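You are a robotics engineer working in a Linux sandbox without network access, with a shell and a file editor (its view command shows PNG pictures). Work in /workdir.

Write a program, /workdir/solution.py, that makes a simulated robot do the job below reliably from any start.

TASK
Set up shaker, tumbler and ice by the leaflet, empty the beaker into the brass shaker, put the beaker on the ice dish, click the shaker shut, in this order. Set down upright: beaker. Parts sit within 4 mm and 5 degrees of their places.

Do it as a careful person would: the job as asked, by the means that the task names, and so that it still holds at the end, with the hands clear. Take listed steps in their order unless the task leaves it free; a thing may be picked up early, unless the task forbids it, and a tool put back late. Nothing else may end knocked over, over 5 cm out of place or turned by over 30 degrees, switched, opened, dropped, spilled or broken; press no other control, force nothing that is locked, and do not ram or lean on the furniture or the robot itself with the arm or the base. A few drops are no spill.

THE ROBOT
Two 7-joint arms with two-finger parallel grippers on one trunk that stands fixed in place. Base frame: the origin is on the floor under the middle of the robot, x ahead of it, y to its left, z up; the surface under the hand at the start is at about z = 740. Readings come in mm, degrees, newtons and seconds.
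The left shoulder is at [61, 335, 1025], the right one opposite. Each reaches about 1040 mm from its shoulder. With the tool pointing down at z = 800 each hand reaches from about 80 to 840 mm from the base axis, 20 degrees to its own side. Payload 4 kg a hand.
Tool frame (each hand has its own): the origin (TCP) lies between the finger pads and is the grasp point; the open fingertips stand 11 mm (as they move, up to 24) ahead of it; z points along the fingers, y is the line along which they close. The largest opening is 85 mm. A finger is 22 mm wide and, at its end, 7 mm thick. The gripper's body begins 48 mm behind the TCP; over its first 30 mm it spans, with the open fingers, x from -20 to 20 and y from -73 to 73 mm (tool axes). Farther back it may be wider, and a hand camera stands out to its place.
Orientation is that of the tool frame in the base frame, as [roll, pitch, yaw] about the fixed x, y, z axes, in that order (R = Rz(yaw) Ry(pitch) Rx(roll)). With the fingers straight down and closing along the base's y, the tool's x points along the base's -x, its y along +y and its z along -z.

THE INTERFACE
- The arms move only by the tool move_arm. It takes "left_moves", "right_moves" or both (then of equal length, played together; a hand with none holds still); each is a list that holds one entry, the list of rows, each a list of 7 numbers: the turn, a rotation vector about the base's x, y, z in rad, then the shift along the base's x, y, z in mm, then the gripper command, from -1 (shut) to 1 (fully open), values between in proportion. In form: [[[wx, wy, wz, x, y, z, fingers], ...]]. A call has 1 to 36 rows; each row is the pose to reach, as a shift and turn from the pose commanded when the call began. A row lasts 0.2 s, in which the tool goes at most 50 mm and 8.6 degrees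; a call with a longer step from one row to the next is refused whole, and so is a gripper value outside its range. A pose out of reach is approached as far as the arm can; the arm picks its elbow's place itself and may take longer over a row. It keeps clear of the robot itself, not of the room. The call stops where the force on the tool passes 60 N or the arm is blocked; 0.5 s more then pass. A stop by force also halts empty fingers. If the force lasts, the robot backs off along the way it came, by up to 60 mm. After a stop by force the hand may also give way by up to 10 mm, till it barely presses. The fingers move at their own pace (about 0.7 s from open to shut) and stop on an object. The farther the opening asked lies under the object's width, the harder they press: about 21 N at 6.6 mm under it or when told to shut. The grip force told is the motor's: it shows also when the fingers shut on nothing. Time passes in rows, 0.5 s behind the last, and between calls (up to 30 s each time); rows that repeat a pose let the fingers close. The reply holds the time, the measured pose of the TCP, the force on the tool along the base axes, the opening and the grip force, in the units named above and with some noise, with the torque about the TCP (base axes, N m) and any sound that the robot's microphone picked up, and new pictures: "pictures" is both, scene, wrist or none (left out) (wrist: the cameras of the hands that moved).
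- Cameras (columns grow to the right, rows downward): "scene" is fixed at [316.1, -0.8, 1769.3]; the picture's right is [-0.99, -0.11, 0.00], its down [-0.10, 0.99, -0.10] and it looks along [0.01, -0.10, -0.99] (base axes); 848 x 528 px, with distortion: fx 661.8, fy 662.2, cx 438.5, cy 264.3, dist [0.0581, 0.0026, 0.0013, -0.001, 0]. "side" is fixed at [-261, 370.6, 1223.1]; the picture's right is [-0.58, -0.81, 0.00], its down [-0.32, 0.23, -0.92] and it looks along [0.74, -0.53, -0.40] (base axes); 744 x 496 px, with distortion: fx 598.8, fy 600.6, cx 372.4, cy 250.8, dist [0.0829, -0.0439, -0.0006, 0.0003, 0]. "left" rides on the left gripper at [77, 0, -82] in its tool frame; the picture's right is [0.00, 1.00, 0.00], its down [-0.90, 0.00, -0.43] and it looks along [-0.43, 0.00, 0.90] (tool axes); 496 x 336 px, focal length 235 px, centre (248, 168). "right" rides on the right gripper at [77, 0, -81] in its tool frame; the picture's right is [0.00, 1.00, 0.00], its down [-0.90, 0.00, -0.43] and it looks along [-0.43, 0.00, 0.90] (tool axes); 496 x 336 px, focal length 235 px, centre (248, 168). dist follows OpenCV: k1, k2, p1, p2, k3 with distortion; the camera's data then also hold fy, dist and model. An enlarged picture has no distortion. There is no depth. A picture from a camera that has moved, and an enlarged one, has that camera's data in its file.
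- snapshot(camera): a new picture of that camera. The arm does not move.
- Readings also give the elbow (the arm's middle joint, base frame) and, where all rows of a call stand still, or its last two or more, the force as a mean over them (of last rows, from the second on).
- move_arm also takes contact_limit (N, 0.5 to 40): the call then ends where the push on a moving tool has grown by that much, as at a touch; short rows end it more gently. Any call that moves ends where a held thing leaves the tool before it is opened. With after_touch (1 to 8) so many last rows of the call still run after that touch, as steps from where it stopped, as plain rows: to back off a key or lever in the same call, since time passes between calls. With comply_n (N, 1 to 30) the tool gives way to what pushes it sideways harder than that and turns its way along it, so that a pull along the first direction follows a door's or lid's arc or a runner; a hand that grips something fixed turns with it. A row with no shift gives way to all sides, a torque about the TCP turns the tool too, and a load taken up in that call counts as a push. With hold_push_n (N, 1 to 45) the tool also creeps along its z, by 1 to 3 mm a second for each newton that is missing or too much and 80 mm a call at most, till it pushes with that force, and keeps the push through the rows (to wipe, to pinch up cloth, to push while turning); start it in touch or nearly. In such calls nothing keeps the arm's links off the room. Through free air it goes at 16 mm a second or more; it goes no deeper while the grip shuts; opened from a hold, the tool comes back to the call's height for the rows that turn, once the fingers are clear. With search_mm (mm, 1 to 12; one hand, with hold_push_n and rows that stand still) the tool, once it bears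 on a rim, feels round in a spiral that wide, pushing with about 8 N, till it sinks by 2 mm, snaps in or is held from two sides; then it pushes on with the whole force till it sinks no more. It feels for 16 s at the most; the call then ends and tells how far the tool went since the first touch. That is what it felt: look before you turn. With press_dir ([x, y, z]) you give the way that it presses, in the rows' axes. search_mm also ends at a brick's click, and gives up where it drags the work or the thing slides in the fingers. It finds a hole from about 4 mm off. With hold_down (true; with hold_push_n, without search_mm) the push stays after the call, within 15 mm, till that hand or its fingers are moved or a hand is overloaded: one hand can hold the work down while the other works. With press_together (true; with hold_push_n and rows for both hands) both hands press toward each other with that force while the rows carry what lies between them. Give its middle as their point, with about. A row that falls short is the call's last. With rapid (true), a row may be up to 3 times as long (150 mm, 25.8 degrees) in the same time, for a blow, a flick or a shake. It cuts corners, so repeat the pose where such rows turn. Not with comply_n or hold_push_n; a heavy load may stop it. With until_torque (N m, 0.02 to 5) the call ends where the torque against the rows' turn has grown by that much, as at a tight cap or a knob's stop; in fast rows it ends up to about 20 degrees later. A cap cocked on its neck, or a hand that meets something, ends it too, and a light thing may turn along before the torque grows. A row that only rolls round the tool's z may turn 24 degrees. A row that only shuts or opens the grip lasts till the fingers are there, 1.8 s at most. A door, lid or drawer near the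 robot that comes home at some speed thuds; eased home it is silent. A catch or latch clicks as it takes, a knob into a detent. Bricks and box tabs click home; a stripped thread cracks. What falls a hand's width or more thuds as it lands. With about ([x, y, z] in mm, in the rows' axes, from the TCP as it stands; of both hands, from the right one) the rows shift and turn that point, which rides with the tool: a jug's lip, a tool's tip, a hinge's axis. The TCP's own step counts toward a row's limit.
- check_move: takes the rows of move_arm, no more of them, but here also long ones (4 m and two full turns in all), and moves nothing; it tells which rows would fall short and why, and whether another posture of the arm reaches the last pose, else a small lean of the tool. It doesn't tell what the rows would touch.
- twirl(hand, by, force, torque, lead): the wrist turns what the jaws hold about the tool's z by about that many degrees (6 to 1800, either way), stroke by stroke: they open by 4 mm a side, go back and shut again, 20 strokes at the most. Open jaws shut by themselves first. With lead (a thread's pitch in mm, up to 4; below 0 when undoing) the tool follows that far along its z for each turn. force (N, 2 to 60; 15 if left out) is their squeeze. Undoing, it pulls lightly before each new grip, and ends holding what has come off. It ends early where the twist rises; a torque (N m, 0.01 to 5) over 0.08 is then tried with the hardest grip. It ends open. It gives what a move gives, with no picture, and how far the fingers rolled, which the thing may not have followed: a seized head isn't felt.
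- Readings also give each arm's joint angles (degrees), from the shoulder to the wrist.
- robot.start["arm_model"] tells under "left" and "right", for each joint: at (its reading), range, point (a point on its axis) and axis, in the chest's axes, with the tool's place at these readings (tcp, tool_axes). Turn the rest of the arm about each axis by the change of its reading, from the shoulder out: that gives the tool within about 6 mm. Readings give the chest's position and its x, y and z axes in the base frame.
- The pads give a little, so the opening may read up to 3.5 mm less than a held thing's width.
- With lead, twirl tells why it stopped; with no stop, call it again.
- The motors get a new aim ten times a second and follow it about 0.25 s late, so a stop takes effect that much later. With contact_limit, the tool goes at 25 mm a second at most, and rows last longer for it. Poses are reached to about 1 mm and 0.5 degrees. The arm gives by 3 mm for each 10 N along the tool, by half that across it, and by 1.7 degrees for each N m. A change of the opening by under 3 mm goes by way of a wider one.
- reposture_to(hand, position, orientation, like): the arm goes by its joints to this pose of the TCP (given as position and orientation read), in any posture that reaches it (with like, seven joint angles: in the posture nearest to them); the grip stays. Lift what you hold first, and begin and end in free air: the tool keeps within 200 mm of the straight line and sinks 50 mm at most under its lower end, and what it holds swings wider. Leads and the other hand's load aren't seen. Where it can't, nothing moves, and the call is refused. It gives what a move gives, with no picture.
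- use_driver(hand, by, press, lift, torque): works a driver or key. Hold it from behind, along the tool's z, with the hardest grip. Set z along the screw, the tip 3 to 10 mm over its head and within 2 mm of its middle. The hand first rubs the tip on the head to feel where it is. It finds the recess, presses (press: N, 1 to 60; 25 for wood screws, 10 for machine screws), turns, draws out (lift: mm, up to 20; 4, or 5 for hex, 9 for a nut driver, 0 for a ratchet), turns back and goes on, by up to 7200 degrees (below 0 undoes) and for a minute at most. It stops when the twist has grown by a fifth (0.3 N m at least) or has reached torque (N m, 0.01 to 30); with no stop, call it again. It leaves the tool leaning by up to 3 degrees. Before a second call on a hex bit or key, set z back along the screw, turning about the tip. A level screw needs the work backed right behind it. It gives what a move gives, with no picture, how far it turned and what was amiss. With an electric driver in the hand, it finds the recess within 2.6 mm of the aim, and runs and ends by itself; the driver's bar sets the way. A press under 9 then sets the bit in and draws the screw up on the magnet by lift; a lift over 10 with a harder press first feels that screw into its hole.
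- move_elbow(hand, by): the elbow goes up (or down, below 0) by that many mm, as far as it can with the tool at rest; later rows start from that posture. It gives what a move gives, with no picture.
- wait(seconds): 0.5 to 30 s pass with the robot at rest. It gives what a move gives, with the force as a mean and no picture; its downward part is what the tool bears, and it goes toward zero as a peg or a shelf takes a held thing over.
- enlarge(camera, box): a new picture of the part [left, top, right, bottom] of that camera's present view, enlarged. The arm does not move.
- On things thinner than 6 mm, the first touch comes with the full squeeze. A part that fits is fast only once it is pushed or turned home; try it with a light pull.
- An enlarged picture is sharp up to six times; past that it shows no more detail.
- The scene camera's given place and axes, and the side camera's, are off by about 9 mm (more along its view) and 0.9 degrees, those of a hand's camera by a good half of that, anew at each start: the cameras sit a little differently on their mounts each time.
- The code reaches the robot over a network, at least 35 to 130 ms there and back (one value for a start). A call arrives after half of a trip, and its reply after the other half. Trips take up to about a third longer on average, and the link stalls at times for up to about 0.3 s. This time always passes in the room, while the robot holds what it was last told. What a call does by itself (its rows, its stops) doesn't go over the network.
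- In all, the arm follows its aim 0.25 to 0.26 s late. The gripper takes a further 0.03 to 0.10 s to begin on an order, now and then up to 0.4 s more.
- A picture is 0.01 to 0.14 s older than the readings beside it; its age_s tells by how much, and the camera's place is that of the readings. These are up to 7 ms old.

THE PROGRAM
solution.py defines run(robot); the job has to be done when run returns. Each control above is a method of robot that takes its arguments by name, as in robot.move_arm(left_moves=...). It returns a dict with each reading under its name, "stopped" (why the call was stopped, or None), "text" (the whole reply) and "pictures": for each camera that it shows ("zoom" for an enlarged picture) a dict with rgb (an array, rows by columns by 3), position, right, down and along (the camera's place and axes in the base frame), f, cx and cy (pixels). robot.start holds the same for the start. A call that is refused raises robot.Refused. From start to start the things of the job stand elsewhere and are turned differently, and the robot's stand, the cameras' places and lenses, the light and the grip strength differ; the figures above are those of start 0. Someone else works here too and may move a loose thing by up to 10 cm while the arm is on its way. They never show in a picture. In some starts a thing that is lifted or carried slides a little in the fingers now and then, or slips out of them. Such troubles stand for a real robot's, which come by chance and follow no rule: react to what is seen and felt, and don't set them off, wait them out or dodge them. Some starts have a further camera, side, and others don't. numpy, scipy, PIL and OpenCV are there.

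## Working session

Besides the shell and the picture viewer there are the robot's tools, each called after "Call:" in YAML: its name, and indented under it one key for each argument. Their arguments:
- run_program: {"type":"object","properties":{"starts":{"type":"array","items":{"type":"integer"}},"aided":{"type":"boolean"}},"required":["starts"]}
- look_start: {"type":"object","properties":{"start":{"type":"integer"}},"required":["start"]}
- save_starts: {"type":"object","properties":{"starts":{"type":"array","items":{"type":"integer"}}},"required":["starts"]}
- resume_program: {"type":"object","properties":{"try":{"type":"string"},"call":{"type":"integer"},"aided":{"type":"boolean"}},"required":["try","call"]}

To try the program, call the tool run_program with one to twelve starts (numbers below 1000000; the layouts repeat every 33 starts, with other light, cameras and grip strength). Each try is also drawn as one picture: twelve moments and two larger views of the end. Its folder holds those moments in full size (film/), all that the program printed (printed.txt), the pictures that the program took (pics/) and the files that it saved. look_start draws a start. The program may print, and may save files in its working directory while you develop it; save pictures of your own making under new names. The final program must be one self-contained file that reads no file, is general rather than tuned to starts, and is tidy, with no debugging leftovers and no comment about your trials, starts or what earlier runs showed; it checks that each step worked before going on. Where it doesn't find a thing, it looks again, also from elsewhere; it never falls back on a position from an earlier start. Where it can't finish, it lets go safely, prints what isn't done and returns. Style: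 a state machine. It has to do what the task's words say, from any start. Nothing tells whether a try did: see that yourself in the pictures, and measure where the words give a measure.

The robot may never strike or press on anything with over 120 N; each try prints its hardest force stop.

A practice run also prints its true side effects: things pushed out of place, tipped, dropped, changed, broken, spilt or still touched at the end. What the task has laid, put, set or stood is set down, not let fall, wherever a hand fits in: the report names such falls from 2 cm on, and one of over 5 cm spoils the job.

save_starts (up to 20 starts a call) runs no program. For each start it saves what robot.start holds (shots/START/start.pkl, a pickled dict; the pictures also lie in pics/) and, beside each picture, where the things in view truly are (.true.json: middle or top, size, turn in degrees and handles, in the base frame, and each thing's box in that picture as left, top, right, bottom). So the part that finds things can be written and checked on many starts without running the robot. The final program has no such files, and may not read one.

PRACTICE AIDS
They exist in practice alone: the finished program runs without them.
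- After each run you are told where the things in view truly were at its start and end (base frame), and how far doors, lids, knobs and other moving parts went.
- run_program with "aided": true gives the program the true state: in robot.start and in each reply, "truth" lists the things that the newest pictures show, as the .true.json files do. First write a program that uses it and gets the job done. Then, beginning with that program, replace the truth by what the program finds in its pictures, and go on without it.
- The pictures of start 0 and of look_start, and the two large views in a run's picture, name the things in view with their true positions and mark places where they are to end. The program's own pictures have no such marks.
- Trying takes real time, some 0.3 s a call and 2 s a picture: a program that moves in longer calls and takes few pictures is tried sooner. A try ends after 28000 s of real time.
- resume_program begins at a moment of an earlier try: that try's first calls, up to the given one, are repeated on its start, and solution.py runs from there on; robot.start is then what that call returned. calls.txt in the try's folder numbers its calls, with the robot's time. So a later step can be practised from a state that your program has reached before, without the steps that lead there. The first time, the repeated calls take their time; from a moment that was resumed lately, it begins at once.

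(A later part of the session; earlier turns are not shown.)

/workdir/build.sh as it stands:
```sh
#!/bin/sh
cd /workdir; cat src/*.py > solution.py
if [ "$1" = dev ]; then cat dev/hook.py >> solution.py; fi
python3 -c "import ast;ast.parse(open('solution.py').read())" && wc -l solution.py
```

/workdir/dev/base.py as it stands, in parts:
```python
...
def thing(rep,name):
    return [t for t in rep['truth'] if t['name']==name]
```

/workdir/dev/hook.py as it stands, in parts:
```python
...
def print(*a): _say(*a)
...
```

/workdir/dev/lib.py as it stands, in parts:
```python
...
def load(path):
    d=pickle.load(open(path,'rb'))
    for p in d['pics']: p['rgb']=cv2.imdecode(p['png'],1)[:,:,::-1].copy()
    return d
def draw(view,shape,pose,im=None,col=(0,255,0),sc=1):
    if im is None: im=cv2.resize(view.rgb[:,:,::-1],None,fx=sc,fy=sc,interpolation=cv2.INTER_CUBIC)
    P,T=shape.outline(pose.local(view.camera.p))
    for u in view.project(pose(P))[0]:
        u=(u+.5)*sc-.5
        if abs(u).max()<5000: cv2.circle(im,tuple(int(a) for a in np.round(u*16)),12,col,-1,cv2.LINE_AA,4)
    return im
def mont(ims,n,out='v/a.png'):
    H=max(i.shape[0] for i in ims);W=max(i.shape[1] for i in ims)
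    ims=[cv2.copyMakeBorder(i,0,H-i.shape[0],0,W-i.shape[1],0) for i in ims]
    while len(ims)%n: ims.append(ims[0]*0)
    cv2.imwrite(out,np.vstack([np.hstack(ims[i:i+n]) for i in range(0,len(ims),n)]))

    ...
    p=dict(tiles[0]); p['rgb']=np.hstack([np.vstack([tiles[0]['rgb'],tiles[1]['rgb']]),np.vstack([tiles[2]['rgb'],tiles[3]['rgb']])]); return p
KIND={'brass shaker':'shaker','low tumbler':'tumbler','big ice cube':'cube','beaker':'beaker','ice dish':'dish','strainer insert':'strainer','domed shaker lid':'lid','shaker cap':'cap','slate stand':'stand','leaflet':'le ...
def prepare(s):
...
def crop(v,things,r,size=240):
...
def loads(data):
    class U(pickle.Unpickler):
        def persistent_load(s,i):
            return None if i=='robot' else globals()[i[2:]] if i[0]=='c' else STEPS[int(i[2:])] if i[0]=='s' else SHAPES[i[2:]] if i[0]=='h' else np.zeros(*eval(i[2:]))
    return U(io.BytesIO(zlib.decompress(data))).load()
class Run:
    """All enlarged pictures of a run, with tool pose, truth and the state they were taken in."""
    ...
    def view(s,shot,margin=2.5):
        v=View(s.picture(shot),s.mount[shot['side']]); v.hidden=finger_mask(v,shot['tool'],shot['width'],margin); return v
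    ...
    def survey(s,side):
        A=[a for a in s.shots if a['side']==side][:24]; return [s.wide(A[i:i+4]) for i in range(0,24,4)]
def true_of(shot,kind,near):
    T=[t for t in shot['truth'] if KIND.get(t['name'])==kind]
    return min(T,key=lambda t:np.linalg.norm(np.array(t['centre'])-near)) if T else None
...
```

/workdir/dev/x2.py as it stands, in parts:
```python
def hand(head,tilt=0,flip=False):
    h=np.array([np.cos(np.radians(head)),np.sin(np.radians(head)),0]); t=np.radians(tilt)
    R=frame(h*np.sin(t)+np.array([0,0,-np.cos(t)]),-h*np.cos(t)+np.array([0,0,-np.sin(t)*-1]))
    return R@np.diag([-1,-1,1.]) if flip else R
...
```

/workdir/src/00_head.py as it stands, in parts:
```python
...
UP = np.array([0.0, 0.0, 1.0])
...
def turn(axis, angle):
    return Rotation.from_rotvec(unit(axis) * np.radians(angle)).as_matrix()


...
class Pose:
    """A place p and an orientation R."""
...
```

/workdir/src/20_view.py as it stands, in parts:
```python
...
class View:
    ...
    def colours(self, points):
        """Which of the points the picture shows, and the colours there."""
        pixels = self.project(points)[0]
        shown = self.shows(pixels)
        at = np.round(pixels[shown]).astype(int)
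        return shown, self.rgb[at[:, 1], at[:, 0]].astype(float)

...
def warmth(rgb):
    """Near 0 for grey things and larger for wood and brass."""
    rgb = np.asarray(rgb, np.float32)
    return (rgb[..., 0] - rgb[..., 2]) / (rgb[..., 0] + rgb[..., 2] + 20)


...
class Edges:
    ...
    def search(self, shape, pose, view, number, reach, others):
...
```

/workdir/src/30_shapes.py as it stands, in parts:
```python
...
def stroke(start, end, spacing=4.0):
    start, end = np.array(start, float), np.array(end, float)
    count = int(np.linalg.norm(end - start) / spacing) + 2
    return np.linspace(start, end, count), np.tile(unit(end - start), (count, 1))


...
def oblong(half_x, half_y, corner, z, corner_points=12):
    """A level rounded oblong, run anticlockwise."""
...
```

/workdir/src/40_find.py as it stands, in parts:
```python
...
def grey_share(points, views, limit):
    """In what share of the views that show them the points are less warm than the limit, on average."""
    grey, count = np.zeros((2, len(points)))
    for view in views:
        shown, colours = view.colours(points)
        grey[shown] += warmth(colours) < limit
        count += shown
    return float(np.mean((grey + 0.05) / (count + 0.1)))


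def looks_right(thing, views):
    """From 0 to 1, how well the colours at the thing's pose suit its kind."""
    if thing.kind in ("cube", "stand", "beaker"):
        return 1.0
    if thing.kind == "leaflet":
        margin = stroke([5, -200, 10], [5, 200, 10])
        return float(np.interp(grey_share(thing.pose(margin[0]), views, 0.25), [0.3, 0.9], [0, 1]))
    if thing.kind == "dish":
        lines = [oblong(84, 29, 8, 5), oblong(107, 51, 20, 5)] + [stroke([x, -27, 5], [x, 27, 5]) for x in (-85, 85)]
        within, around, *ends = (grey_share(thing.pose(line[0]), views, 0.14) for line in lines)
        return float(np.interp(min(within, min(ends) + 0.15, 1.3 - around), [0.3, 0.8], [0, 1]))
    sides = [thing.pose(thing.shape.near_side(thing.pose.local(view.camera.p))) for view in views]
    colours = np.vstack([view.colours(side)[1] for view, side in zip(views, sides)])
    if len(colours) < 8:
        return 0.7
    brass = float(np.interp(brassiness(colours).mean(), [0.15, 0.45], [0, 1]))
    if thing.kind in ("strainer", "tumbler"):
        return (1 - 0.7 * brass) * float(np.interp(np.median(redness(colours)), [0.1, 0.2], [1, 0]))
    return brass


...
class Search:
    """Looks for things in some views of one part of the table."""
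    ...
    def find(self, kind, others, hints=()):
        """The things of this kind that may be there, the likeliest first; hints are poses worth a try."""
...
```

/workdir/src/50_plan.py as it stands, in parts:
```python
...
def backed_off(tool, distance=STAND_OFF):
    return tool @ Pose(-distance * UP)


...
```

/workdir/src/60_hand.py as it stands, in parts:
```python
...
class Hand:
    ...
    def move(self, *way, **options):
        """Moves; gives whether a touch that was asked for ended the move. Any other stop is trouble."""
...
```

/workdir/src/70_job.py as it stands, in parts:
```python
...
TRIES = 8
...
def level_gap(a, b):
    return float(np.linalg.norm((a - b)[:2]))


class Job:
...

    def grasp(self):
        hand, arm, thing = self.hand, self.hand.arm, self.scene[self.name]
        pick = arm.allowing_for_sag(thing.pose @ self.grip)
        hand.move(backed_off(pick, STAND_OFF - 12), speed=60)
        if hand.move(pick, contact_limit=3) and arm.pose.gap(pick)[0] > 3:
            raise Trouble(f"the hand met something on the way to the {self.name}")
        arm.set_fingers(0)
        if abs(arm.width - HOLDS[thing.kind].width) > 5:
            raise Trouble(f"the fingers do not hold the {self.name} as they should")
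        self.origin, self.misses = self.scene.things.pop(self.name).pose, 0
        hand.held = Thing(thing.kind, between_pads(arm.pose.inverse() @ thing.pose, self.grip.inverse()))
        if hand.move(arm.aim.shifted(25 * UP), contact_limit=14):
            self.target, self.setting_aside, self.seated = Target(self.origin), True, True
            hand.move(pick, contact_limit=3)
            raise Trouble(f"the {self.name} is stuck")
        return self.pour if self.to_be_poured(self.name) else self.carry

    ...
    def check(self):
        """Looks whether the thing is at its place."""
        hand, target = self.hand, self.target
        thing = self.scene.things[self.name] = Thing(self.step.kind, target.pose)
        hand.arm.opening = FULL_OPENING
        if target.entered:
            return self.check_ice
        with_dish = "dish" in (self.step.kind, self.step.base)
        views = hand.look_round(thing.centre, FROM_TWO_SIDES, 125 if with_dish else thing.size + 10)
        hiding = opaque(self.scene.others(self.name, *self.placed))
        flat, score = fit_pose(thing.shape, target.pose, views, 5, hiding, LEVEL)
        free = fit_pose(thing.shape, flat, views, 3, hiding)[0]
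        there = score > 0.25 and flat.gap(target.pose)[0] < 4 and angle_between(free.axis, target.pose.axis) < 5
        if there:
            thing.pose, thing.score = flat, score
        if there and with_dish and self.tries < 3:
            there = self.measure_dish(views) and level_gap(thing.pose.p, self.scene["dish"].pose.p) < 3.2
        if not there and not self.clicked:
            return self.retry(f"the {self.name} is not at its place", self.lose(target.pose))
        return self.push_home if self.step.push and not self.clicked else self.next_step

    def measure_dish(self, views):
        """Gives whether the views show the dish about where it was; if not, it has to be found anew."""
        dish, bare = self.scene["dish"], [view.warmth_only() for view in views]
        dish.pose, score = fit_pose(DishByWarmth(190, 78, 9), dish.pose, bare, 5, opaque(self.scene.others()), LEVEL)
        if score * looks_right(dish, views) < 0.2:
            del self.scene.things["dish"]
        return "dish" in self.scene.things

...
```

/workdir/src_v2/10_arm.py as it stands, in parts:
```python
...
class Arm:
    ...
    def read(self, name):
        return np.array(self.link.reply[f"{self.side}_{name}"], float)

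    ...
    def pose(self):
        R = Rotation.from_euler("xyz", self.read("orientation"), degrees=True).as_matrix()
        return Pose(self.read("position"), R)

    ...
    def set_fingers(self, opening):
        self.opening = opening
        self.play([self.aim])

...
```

```bash
cd /workdir && cat > dev/u1.py <<'E'
exec(open('/workdir/dev/lib.py').read())
R=Run('032_start155')
ims=[]
for s in R.shots:
    if s['call'] in (216,218) or s['state']=='check' and 240<s['call']<500:
        v=R.view(s); j=loads(s['ck'][3]); d=j.scene.things.get('dish')
        t=true_of(s,'dish',np.zeros(3))
        print(s['call'],s['state'],t and (t['centre'],t['tilt'],t['yaw']),d and d.pose.p, d and d.pose.yaw)
        if d:
            lines = [oblong(84, 29, 8, 5), oblong(107, 51, 20, 5)] + [stroke([x, -27, 5], [x, 27, 5]) for x in (-85, 85)]
            print('   ',[round(grey_share(d.pose(l[0]),[v],0.14),2) for l in lines])
            im=draw(v,d.shape,d.pose)
        else: im=v.rgb[:,:,::-1].copy()
        ims.append(cv2.resize(im,(560,380)))
mont(ims[:9],3)
E
python3 dev/u1.py
```

```text
216 approach ([347.0, 91.0, 752.0], 9, 83.0) [350.48  89.72 749.06] 84.14820065731705
    [0.82, 0.12, 0.77, 0.77]
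218 approach ([347.0, 91.0, 752.0], 9, 83.0) [350.48  89.72 749.06] 84.14820065731705
    [0.72, 0.12, 0.83, 0.95]
243 check ([312.0, 97.0, 744.0], 0, 84.0) [310.59  95.91 740.  ] 84.5178388291103
    [0.88, 0.1, 0.95, 0.95]
248 check ([312.0, 97.0, 744.0], 0, 84.0) [310.59  95.91 740.  ] 84.5178388291103
    [0.52, 0.06, 0.17, 0.41]
283 check ([312.0, 97.0, 744.0], 0, 84.0) [311.55  96.78 740.  ] 83.91376531928518
    [0.7, 0.12, 0.95, 0.95]
286 check ([312.0, 97.0, 744.0], 0, 84.0) [311.55  96.78 740.  ] 83.91376531928518
    [0.25, 0.07, 0.05, 0.77]
387 check ([312.0, 97.0, 744.0], 0, 84.0) [310.49  96.19 740.  ] 84.57349965426874
    [0.7, 0.13, 0.95, 0.95]
390 check ([312.0, 97.0, 744.0], 0, 84.0) [310.49  96.19 740.  ] 84.57349965426874
    [0.25, 0.05, 0.05, 0.77]
491 check ([312.0, 97.0, 744.0], 0, 84.0) [313.2   95.95 740.  ] 84.17731592482866
    [0.77, 0.11, 0.95, 0.95]
496 check ([312.0, 97.0, 744.0], 0, 84.0) [313.2   95.95 740.  ] 84.17731592482866
    [0.18, 0.06, 0.17, 0.05]
```

View /workdir/v/a.png

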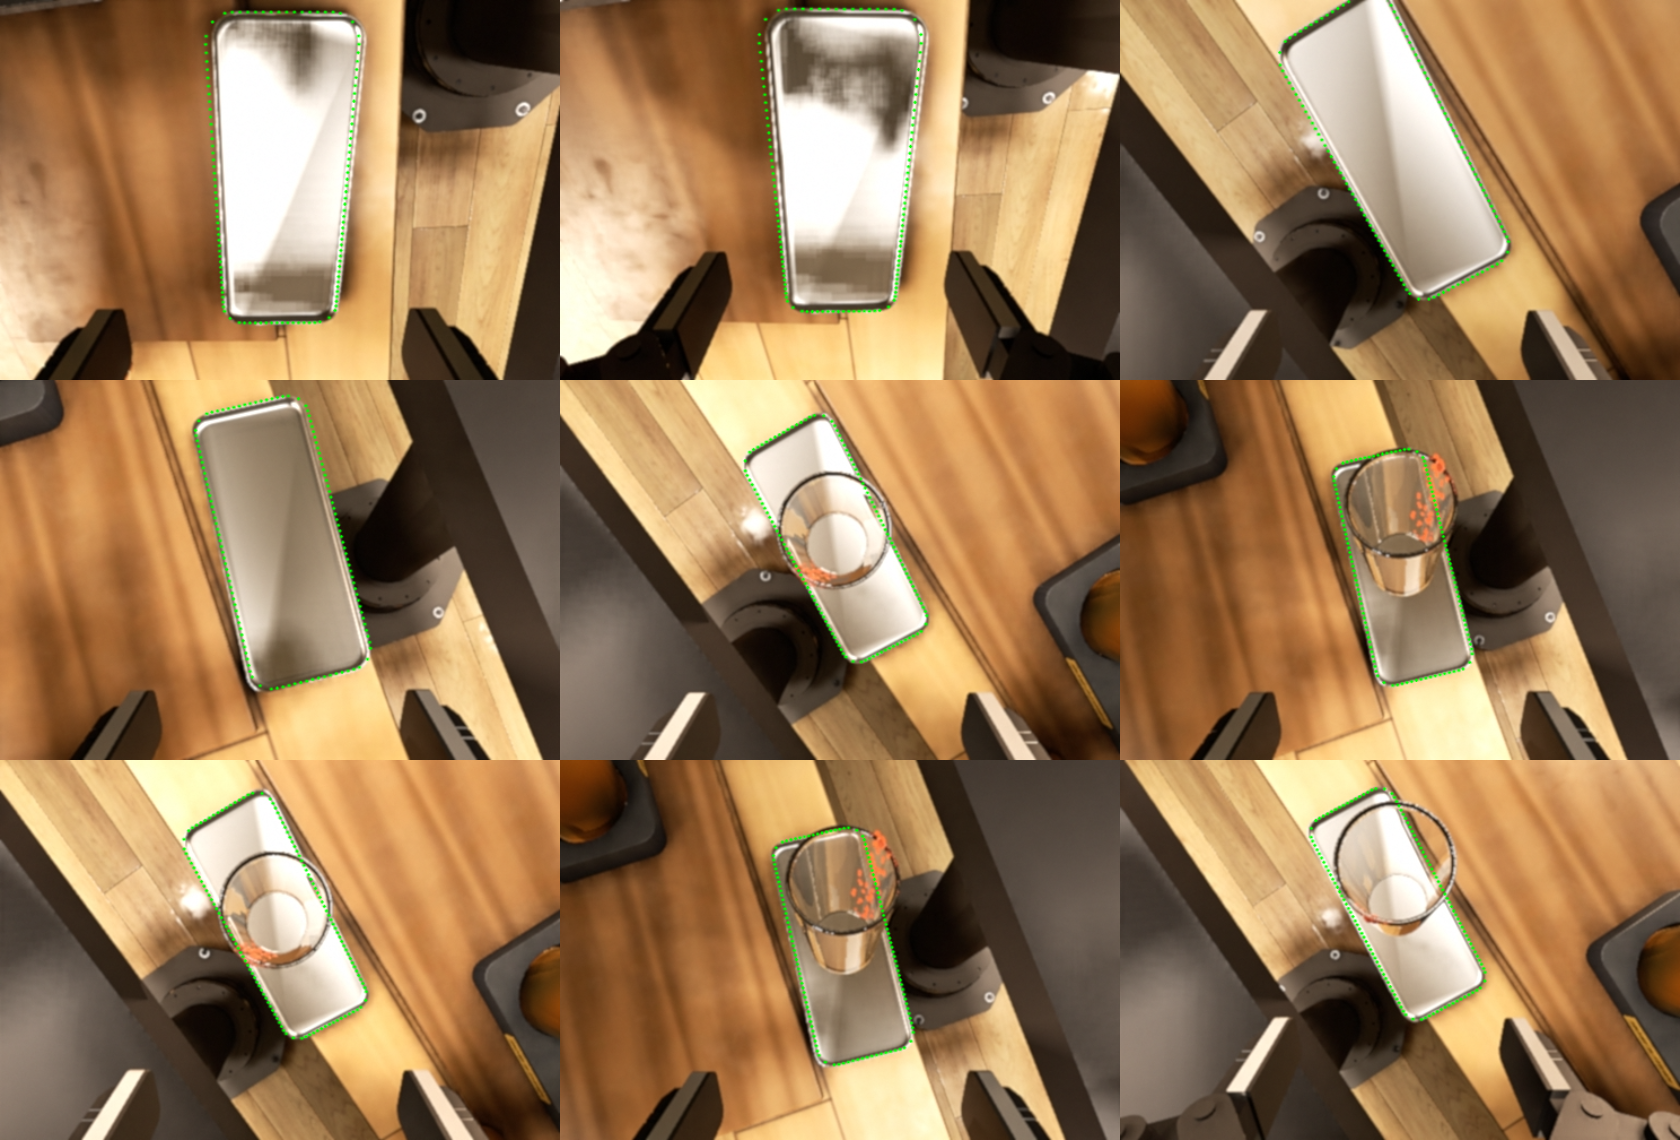

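```bash
cd /workdir && cat > dev/u2.py <<'E'
exec(open('/workdir/dev/lib.py').read())
import sys
for d in sorted(glob.glob('/workdir/runs/03[12]_*'))+sorted(glob.glob('/workdir/runs/028_*')):
    name=d.split('/')[-1]
    try: R=Run(name)
    except Exception as e: continue
    out=[];last=None
    for s in R.shots:
        sh=true_of(s,'shaker',np.zeros(3))
        if not sh or abs(sh['centre'][2]-817)>2: continue
        c=[tuple((np.array(t['centre'])-[*sh['centre'][:2],0]).astype(int).tolist()) for t in s['truth'] if t['name']=='big ice cube' and level_gap(np.array(t['centre']),np.array(sh['centre']))<20]
        c=sorted(c,key=lambda a:a[2])
        if len(c)==2 and (last is None or np.abs(np.array(c)-last).max()>1):
            out.append(f"{s['call']}:{s['state']}({s['ck'][2]}){c}".replace(' ','')); last=np.array(c)
    print(name,' '.join(out))
E
python3 dev/u2.py
```

```text
031_start108 232:carry(cube2)[(0,-1,780),(0,-2,940)] 242:check(cube2)[(1,0,780),(-1,-1,817)]
031_start113 184:carry(cube3)[(0,-4,780),(0,-1,938)] 194:check(cube3)[(0,-5,780),(-2,0,817)] 206:check(cube3)[(0,0,780),(-1,-1,817)]
031_start114 182:carry(cube2)[(-1,0,780),(-1,-1,937)] 192:check(cube2)[(-1,1,780),(0,1,817)] 313:check(lid)[(-1,-1,780),(0,0,817)]
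031_start117 182:carry(cube2)[(2,1,780),(-3,-3,938)] 192:check(cube2)[(2,1,780),(0,0,817)] 308:check(lid)[(2,4,780),(0,2,817)]
031_start118 182:carry(cube3)[(0,2,780),(0,-4,935)] 192:check(cube3)[(0,2,780),(0,0,817)] 310:check(lid)[(-1,4,780),(-4,5,817)]
031_start119 183:carry(cube2)[(2,1,780),(-1,0,938)] 193:check(cube2)[(2,1,780),(1,-1,817)]
031_start120 182:carry(cube3)[(1,3,780),(-2,1,937)] 192:check(cube3)[(1,2,780),(1,0,817)] 203:check(cube3)[(-1,2,780),(-1,0,817)]
032_start138 190:carry(cube3)[(2,1,780),(-1,-2,938)] 200:check(cube3)[(2,1,780),(0,1,817)]
032_start139 183:carry(cube3)[(0,-2,780),(-1,-1,937)] 193:check(cube3)[(0,-2,780),(0,0,817)] 242:pour(beaker)[(0,0,780),(-2,-2,817)] 244:carry(beaker)[(2,6,780),(-1,5,817)] 247:carry(beaker)[(3,-3,780),(3,-4,817)] 255:look_again(beaker)[(0,-6,780),(0,-4,817)] 256:look_again(beaker)[(1,-2,780),(0,0,817)] 257:look_again(beaker)[(1,-5,780),(0,-3,817)] 258:look_again(beaker)[(-1,-1,780),(-2,1,817)] 261:look_again(beaker)[(-3,-7,780),(-4,-4,817)] 262:look_again(beaker)[(1,-6,780),(0,-3,817)] 263:look_again(beaker)[(1,-3,780),(1,0,817)] 264:look_again(beaker)[(-1,-1,780),(-2,2,817)] 267:look_again(beaker)[(-5,-5,780),(-6,-3,817)] 268:look_again(beaker)[(-2,-7,780),(-2,-5,817)] 269:look_again(beaker)[(0,-5,780),(1,-3,817)] 270:look_again(beaker)[(0,-2,780),(0,0,817)] 273:approach(beaker)[(-3,-6,781),(-4,-5,818)] 275:approach(beaker)[(-5,-1,780),(-6,1,817)] 280:pour(beaker)[(-6,-5,780),(-6,-3,817)] 284:pour(beaker)[(0,-2,780),(-1,-1,817)] 290:pour(beaker)[(-6,-3,780),(-6,-1,817)] 291:carry(beaker)[(-1,0,780),(-1,2,817)] 295:carry(beaker)[(-1,-5,780),(0,-4,817)] 305:check(beaker)[(-6,-5,780),(-6,-4,817)] 310:check(beaker)[(-3,-6,780),(-3,-4,817)] 320:carry(strainer)[(0,-1,780),(-1,2,817)] 323:carry(strainer)[(-3,0,780),(-3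,2,817)] 324:carry(strainer)[(-1,-6,780),(-1,-3,817)] 332:check(strainer)[(-5,0,780),(-5,1,817)] 335:check(strainer)[(-6,-2,780),(-7,-1,817)] 338:approach(lid)[(-6,-4,780),(-6,-3,817)] 343:carry(lid)[(-3,-6,780),(-2,-4,817)] 346:carry(lid)[(-4,0,780),(-4,3,817)] 347:carry(lid)[(-3,-6,780),(-3,-4,817)] 357:check(lid)[(0,-4,780),(1,-2,817)] 360:check(lid)[(-6,-5,780),(-5,-2,817)] 368:carry(cap)[(-4,-6,781),(-4,-5,818)] 371:carry(cap)[(-6,-3,780),(-5,-1,817)] 372:carry(cap)[(-3,-6,780),(-2,-4,817)] 382:check(cap)[(-6,-3,780),(-5,-1,817)] 385:check(cap)[(-4,0,780),(-4,2,817)]
032_start140 236:carry(cube1)[(0,1,780),(-1,0,937)] 246:check(cube1)[(0,1,780),(0,0,817)] 257:check(cube1)[(0,-1,780),(-1,-2,817)] 375:check(lid)[(-2,-2,780),(-2,-3,817)]
032_start144 230:carry(cube1)[(0,0,780),(0,1,937)] 240:check(cube1)[(0,0,780),(0,0,817)] 350:check(lid)[(-5,0,780),(-5,0,817)]
032_start149 178:carry(cube3)[(4,0,780),(1,0,938)] 188:check(cube3)[(4,0,780),(-1,1,817)] 200:check(cube3)[(-3,0,780),(-1,1,817)]
032_start154 191:carry(cube3)[(-1,2,780),(2,0,941)] 201:check(cube3)[(0,2,780),(-2,3,817)] 212:check(cube3)[(1,-1,780),(-1,0,817)]
032_start155 178:carry(cube3)[(1,0,780),(0,1,936)] 188:check(cube3)[(1,0,780),(0,0,817)]
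028_start102 195:carry(cube1)[(1,-8,780),(0,-1,933)] 205:check(cube1)[(1,-8,780),(-1,0,817)] 217:check(cube1)[(0,0,780),(0,0,817)]
028_start104 182:carry(cube2)[(1,2,780),(-4,-3,936)] 192:check(cube2)[(0,2,780),(-1,-1,817)] 204:check(cube2)[(0,0,780),(0,0,817)]
028_start124 178:carry(cube3)[(1,1,780),(1,1,938)] 188:check(cube3)[(0,1,780),(1,2,817)]
028_start128 188:carry(cube3)[(-1,0,780),(0,1,935)] 198:check(cube3)[(-1,0,780),(0,0,817)]
028_start129 199:carry(cube3)[(0,0,780),(-2,-3,938)] 209:check(cube3)[(0,0,780),(0,0,817)] 329:check(lid)[(4,-2,780),(3,-2,817)]
028_start82 176:carry(cube2)[(0,2,780),(-1,1,937)] 186:check(cube2)[(0,2,780),(3,-4,817)] 198:check(cube2)[(-1,-1,780),(-1,1,817)]
028_start98 272:carry(cube2)[(0,0,780),(0,0,937)] 282:check(cube2)[(-1,0,780),(0,0,817)]
028_start99 217:carry(cube1)[(0,-1,780),(0,3,937)] 227:check(cube1)[(0,-1,780),(0,1,817)]
```

```bash
cd /workdir && cat > dev/u3.py <<'E'
exec(open('/workdir/dev/lib.py').read())
lines = [oblong(84, 29, 8, 5), oblong(107, 51, 20, 5)] + [stroke([x, -27, 5], [x, 27, 5]) for x in (-85, 85)]
for d in sorted(glob.glob('/workdir/runs/03[12]_*'))+sorted(glob.glob('/workdir/runs/028_*')):
    name=d.split('/')[-1]
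    try: R=Run(name)
    except Exception as e: continue
    out=[]
    for s in R.shots:
        if s['state']!='check' or s['ck'][2] not in('dish','beaker') or not s['file']: continue
        t=true_of(s,'dish',np.zeros(3))
        if not t: continue
        v=R.view(s); p=Pose(np.array(t['centre'])-[0,0,4.5],turn(UP,t['yaw']))
        out.append('/'.join('%2d'%(100*np.median(warmth(v.colours(p(l[0]))[1]))) if len(v.colours(p(l[0]))[1]) else '--' for l in lines))
    print(name,' | '.join(out[:4]))
E
python3 dev/u3.py; python3 - <<'E'
import json,glob
for f in sorted(glob.glob('/workdir/shots/*/*scene*.true.json')+glob.glob('/workdir/shots/*/pics/*scene*.true.json')):
    T=json.load(open(f)); T=T if isinstance(T,list) else T.get('things',T)
    for t in T:
        if t['name']=='ice dish' and t.get('tilt',0)>1: print(f,t['centre'],t['tilt'])
E
```

```text
031_start108  1/24/ 0/ 2 |  6/29/16/ 5 |  1/23/ 0/ 2 |  5/28/ 1/ 6
031_start113  7/35/ 6/ 4 | -2/32/-1/-2 |  5/34/ 4/ 4 | -1/30/-1/-2
031_start114  3/29/ 1/ 3 | 19/39/25/11 |  3/27/ 1/ 2 | 19/36/24/11
031_start117  7/37/ 2/11 | 17/39/22/13 |  7/33/ 0/12 | 14/37/ 6/14
031_start118  3/26/ 2/ 3 | 10/32/22/ 8 |  2/26/ 2/ 2 | 20/37/18/17
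031_start119  4/30/ 2/ 5 |  2/30/ 0/ 2 |  0/23/-3/ 0 |  5/21/ 1/ 5
031_start120  3/26/ 2/ 4 | 17/38/ 5/18 |  2/25/ 0/ 3 | 18/35/14/17
032_start138  6/31/ 9/ 6 |  1/28/ 1/ 2 |  5/25/ 4/ 5 | 15/33/15/15
032_start139  0/21/ 0/-1 |  3/27/10/ 0 |  0/21/ 0/-1 | 15/30/17/ 4
032_start140  0/17/ 2/ 0 | 12/32/ 8/15 |  0/16/ 1/ 0 | 14/27/ 7/ 9
032_start144  0/27/-1/ 1 | -1/24/-1/-1 |  0/18/-1/ 0 |  0/20/-1/-1
032_start149  2/25/ 0/ 4 | 10/32/21/ 9 |  2/24/ 0/ 2 | 18/38/24/13
032_start154  5/32/ 4/ 5 | 21/38/17/15 |  5/27/ 2/ 5 | 22/38/ 7/30
032_start155  4/32/10/ 4 | 13/33/15/19 |  5/31/ 9/ 5 | 20/36/23/12
028_start102  4/29/ 3/ 5 | 18/38/ 5/19 |  4/29/ 3/ 3 | 19/37/14/18
028_start104  5/35/ 0/ 8 | 16/39/26/14 |  6/32/ 0/ 9 | 14/35/ 6/13
028_start124  9/34/ 2/16 |  2/32/ 0/ 3 |  1/23/ 0/ 2 | 15/36/ 8/19
028_start128  3/31/ 1/ 6 |  0/33/ 0/ 0 | 12/37/10/12 | 14/36/12/17
028_start129  2/28/ 0/ 2 | -2/25/-3/-2 |  5/29/ 3/ 5 | 19/37/16/10
028_start82  4/30/ 2/ 5 | -1/30/-1/-1 |  2/27/ 0/ 2 | 12/28/ 5/11
028_start98  2/26/ 0/ 2 |  0/28/ 0/ 0 |  3/26/ 1/ 2 |  0/22/ 0/ 0
028_start99  1/33/ 1/ 0 |  0/29/ 0/ 0 |  0/24/ 0/-1 |  4/30/ 6/ 3
/workdir/shots/23/pics/000_scene.true.json [349.0, 91.0, 752.0] 9
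```

```bash
cd /workdir && cp -r src src_v3 && ls -t dev | head -20 && grep -l '"dish"\|'"'dish'" dev/t*.py && for f in $(grep -l "find('dish'\|find(\"dish\"" dev/t*.py | tail -1); do echo $f; cat $f; done; grep -h "choose dish" -A12 runs/0*_start{23,56,89,122}/log.txt 2>/dev/null | cut -c1-200 | head -60
```

```text
u3.py
u2.py
u1.py
hook.py
t63.py
t64.py
t61.py
tr.py
t62.py
t60.py
t59.py
t58.py
t57.py
t56.py
t55.py
t54.py
t53.py
t52.py
t51.py
t50.py
dev/t11.py
dev/t17.py
dev/t51.py
dev/t52.py
dev/t53.py
dev/t54.py
dev/t57.py
dev/t58.py
dev/t59.py
dev/t60.py
dev/t61.py
dev/t9.py
dev/t58.py
from lib import *
import sys
for name in sys.argv[1:]:
  try:
    r=Run(name)
    V=r.survey('right')+r.survey('left')
    j=loads(r.ck[0][3])
    others=[j.scene[n] for n in ('stand','board','leaflet')]
    s=Search(V,j.scene['stand'].pose.p+[50,0,0],np.array([290,480]))
    T=[t for sh in r.shots[:48] for t in sh['truth'] if t['name']=='ice dish'][0]
    f=s.find('dish',others)
    p=f[0].pose
    sh=[f"{looks_right(Thing('dish',p@Pose([d,0,0])),V):.2f}" for d in (-30,-15,0,15,30)]
    print(name,f'{f[0].score:.2f}',f[0].centre-T['centre'],f"t{p.tilt:.0f}/{T['tilt']}",*sh,'next',[round(float(a.score),2) for a in f[1:2]],flush=True)
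  except Exception as e: print(name,repr(e))
[295s #197] choose dish left grip [ 0.   0.  16.5] head 84 lean 9
  #200 hover True 0.81 moved [-3.  -0.6  0. ] err[-2.4 -0.4  0.5] t9/9
  #207 held 0.67 w77.9 prior err[ 0.5 -0.2  2.8] t0/0 fit err[-0.4 -0.9 -0.1] t1/0
   #210 stopped in row 9 (left hand): TOUCH's line, as far along as th [] [380.2  91.5 768.9] [-0.8  0.  -0.5] 77.9
  #210 down [-0.9 -0.5 -0.5] head 84
   reposture left
[337s #219]  check 0.66 off [-1.4  1.2 -0. ] err[-1.   0.4  0.5] t0/0 free 0.73 err[-1.  -0.  -0.2] t1/0
Done: the ice dish lying level
[337s #219] choose beaker left grip [ 0.  0. 62.] head 75 lean 65
  #222 hover True 0.59 moved [-1.1 -1.9  0. ] err[-1.9 -0.5 -3.1] t0/0
  #227 held 0.74 w55.1 prior err[ 0.5  1.1 -5.2] t0/1 fit err[-1.1  1.  -1.9] t1/1
  pour (4.999160838265169, -10, 38)
  #231 held 0.75 w55.1 prior err[-1.8  0.9 -1.3] t0/1 fit err[-1.5  0.9 -1.6] t0/1
```

```bash
cd /workdir && python3 - <<'E'
import glob,re
for d in sorted(glob.glob('runs/0[23]*/log.txt')):
    L=open(d).read().splitlines()
    for i,l in enumerate(L):
        if 'choose beaker' in l:
            H=[]
            for m in L[i+1:i+16]:
                if 'choose' in m or m.startswith('Done'): break
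                g=re.search(r'held (\S+) w(\S+) prior err\[(.*?)\] t(\d+)/(\d+)',m)
                if g: H.append((g.group(3).split(),int(g.group(5))))
                if m.startswith('Trouble'): H.append(m)
            if any(isinstance(h,str) or max(abs(float(x)) for x in h[0])>6 or h[1]>3 for h in H):
                print(d[5:-8],l[-40:],[h if isinstance(h,str) else (round(float(h[0][2])),h[1]) for h in H])
E
grep -h "slipped out" runs/0[123]*/log.txt | sort | uniq -c
```

```text
025_start40 left grip [ 0.  0. 62.] head 255 lean 65 [(0, 0), (0, 1), (-1, 4), (-1, 4), (0, 1)]
025_start43 left grip [ 0.  0. 62.] head 255 lean 65 [(0, 0), (0, 0), (0, 4), (0, 4), (0, 0)]
027_start71 left grip [ 0.  0. 62.] head 255 lean 65 [(-1, 0), 'Trouble: there is no way to pour from this grip', (1, 0), (1, 0)]
027_start71 left grip [ 0.  0. 62.] head 255 lean 65 [(24, 1), (-1, 1), (0, 1), (0, 1), (4, 2)]
028_start102 left grip [ 0.  0. 62.] head 255 lean 65 [(0, 0), (-1, 0), (0, 1), (0, 1), (0, 0), 'Trouble: the beaker is not at its place']
031_start113 right grip [ 0.  0. 68.] head 90 lean 52 [(0, 0), (0, 2), (0, 5), (0, 5), (-1, 1)]
032_start138 left grip [ 0.  0. 62.] head 270 lean 65 [(-1, 0), (10, 1), (-1, 1), (-1, 1), (0, 0)]
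032_start139 left grip [ 0.  0. 62.] head 255 lean 65 [(19, 0), (0, 0), (-1, 15), 'Trouble: there is still drink in the beaker', (-3, 15), (-3, 8)]
032_start155 left grip [ 0.  0. 62.] head 255 lean 65 [(-1, 0), (0, 1), (-2, 1), (-3, 1), (-2, 1), 'Trouble: the beaker is not at its place']
032_start155 left grip [ 0.  0. 62.] head 204 lean 65 [(-4, 0), (-2, 0), 'Trouble: the beaker is not at its place']
032_start155 left grip [ 0.  0. 62.] head 195 lean 65 [(-4, 0), (0, 0), 'Trouble: the beaker is not at its place']
      1 Trouble at 'carry': the tumbler slipped out of the fingers
      1 Trouble at 'grasp': the cap slipped out of the fingers
      1 Trouble at 'grasp': the lid slipped out of the fingers
      1 Trouble: the cap slipped out of the fingers
      3 Trouble: the lid slipped out of the fingers
      1 Trouble: the strainer slipped out of the fingers
```

```bash
cd /workdir && python3 - <<'E'
import re
def sub(f,a,b):
    s=open(f).read(); assert s.count(a)==1,(f,a,s.count(a)); open(f,'w').write(s.replace(a,b))
sub('src/40_find.py','''    """In what share of the views that show them the points are less warm than the limit, on average."""
    grey, count = np.zeros((2, len(points)))
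    for view in views:
        shown, colours = view.colours(points)
        grey[shown] += warmth(colours) < limit
''','''    """In what share of their views the points are less warm than the limit, or much less than the view as a whole."""
    grey, count = np.zeros((2, len(points)))
    for view in views:
        shown, colours = view.colours(points)
        grey[shown] += warmth(colours) < max(limit, 0.6 * np.median(warmth(view.rgb[::16, ::16])))
''')
sub('src/70_job.py','''        arm.set_fingers(0)
        if abs(''','''        if thing.kind == "dish":
            hand.move(backed_off(arm.aim, -8), speed=8, contact_limit=2)
            hand.move(backed_off(arm.pose, 2.5))
        arm.set_fingers(0)
        if abs(''')
sub('src/70_job.py','''    def grasp(self):
''','''    def grasp(self):
        """Closes the hand on the thing and lifts it; for the dish's low rim, the depth is found by touch."""
''')
sub('src/70_job.py','''        if there and with_dish and self.tries < 3:
            there''','''        if there and with_dish and self.tries < TRIES - 2:
            there''')
sub('src/70_job.py','''        if score * looks_right(dish, views) < 0.2:
''','''        if score * looks_right(dish, views) < (0.2 if self.tries < 2 else 0):
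''')
E
grep -n "def measure_dish" -A9 src/70_job.py; python3 dev/t58.py 032_start{138,139,140,144,149,154,155} 031_start{108,113,114,117,118,119,120} 028_start{82,98,99,102,104,124,128,129}
```

```text
419:    def measure_dish(self, views):
420-        """Gives whether the views show the dish about where it was; if not, it has to be found anew."""
421-        dish, bare = self.scene["dish"], [view.warmth_only() for view in views]
422-        dish.pose, score = fit_pose(DishByWarmth(190, 78, 9), dish.pose, bare, 5, opaque(self.scene.others()), LEVEL)
423-        if score * looks_right(dish, views) < (0.2 if self.tries < 2 else 0):
424-            del self.scene.things["dish"]
425-        return "dish" in self.scene.things
426-
427-    def check_ice(self):
428-        """Looks down into the vessel and measures the cube against its rim."""
032_start138 0.68 [ 1.26 -2.36  0.51] t0/0 0.00 0.00 1.00 0.00 0.00 next []
032_start139 0.72 [ 0.57 -0.47  0.52] t0/0 0.40 0.34 1.00 0.00 0.00 next [0.38]
032_start140 0.77 [-0.92 -0.68  0.5 ] t0/0 0.00 0.00 1.00 1.00 0.00 next [0.0]
032_start144 0.59 [0.94 0.38 0.5 ] t0/0 0.02 0.03 1.00 1.00 1.00 next [0.37]
032_start149 0.65 [-0.45 -0.04 -4.26] t4/0 0.00 0.00 1.00 1.00 0.26 next [0.03]
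032_start154 0.66 [1.54 0.33 0.5 ] t0/0 0.00 0.00 1.00 0.00 0.21 next [0.02]
032_start155 0.59 [ 1.02 -1.28  1.69] t7/9 0.00 0.00 1.00 0.00 0.16 next [0.5]
031_start108 0.74 [ 1.21 -0.26  0.5 ] t0/0 0.00 0.00 1.00 0.00 1.00 next [0.1]
031_start113 0.70 [-0.48 -0.07  0.52] t0/0 0.27 0.07 1.00 0.00 0.00 next []
031_start114 0.77 [-0.05  0.99  0.51] t0/0 0.00 0.00 1.00 0.00 1.00 next [0.06]
031_start117 0.70 [ 1.14 -0.14  0.5 ] t0/0 0.00 0.00 1.00 0.00 0.12 next [0.05]
031_start118 0.74 [ 1.16 -0.03  0.5 ] t0/0 0.00 0.00 1.00 0.08 0.96 next [0.0]
031_start119 0.69 [ 2.35 -0.68  0.51] t0/0 0.00 0.00 1.00 0.20 1.00 next [0.2]
031_start120 0.72 [ 0.1 -1.   0.5] t0/0 0.00 0.00 1.00 0.00 1.00 next [0.14]
028_start82 0.61 [-0.25 -1.58  0.5 ] t0/0 0.61 1.00 1.00 0.00 0.00 next [0.0]
028_start98 0.78 [ 0.86 -0.77  0.5 ] t0/0 0.00 0.00 1.00 0.00 1.00 next [0.16]
028_start99 0.64 [-0.2   0.86  0.5 ] t0/0 0.00 0.00 1.00 0.00 1.00 next [0.41]
028_start102 0.76 [-0.35 -1.15  0.5 ] t0/0 0.00 0.00 1.00 0.00 0.68 next [0.0]
028_start104 0.61 [ 0.56 -0.26  0.51] t0/0 0.00 0.00 1.00 0.00 0.25 next [0.09]
028_start124 0.69 [ 0.   -1.37  0.5 ] t0/0 0.00 0.00 1.00 0.00 1.00 next [0.11]
028_start128 0.70 [-0.13  0.35  0.52] t0/0 0.00 0.00 1.00 0.07 0.07 next []
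028_start129 0.72 [ 2.32 -0.65  0.5 ] t0/0 0.00 0.00 1.00 0.08 0.73 next [0.19]
```

```bash
cd /workdir && cat > dev/u4.py <<'E'
from lib import *
import sys
ims=[]
for name in sys.argv[1:]:
    r=Run(name)
    V=r.survey('right')+r.survey('left')
    j=loads(r.ck[0][3])
    others=[j.scene[n] for n in ('stand','board','leaflet')]
    s=Search(V,j.scene['stand'].pose.p+[50,0,0],np.array([290,480]))
    f=s.find('dish',others)
    for a in f[:2]:
        print(name,round(a.score,2),a.centre,round(a.pose.yaw),round(a.pose.tilt),looks_right(a,V))
    c=[crop(v,[f[1]],150,330) for v in V]; ims+=[x for x in c if x is not None][:5]
mont(ims,5)
E
python3 dev/u4.py 032_start155 028_start99 032_start139
```

```text
032_start155 0.59 [350.02  89.72 753.69] 84 7 1.0
032_start155 0.5 [347.85  91.22 744.44] 84 7 1.0
028_start99 0.64 [304.8  108.86 754.5 ] 91 0 1.0
028_start99 0.41 [128.1  369.51 744.5 ] 90 0 1.0
032_start139 0.72 [381.57 144.53 754.52] 4 0 1.0
032_start139 0.38 [325.93 195.99 747.44] 94 5 1.0
```

View /workdir/v/a.png

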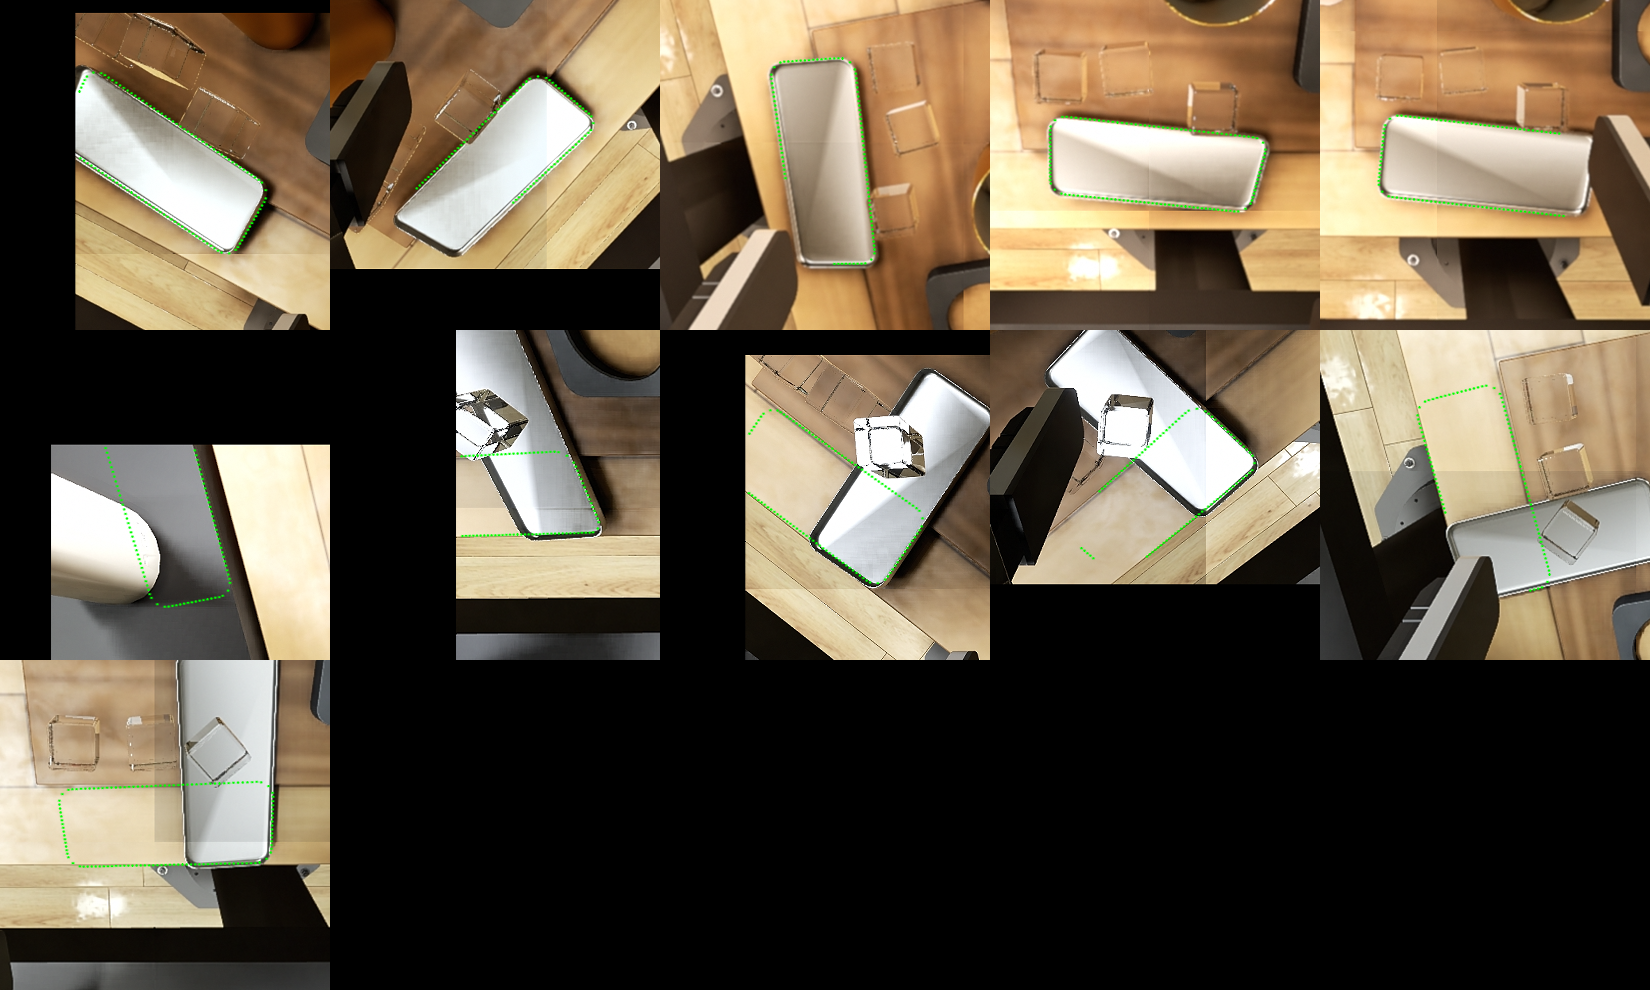

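```bash
cd /workdir && python3 - <<'E'
def sub(f,a,b):
    s=open(f).read(); assert s.count(a)==1,(f,a,s.count(a)); open(f,'w').write(s.replace(a,b))
sub('src/70_job.py','''        if score * looks_right(dish, views) < (0.2 if self.tries < 2 else 0):
''','''        if score * looks_right(dish, views) < 0.2 and self.tries < 3:
''')
E
./build.sh dev; df -h /workdir | tail -1
```

```text
2234 solution.py
/dev/vda        252G  4.6G   77G   6% /
```

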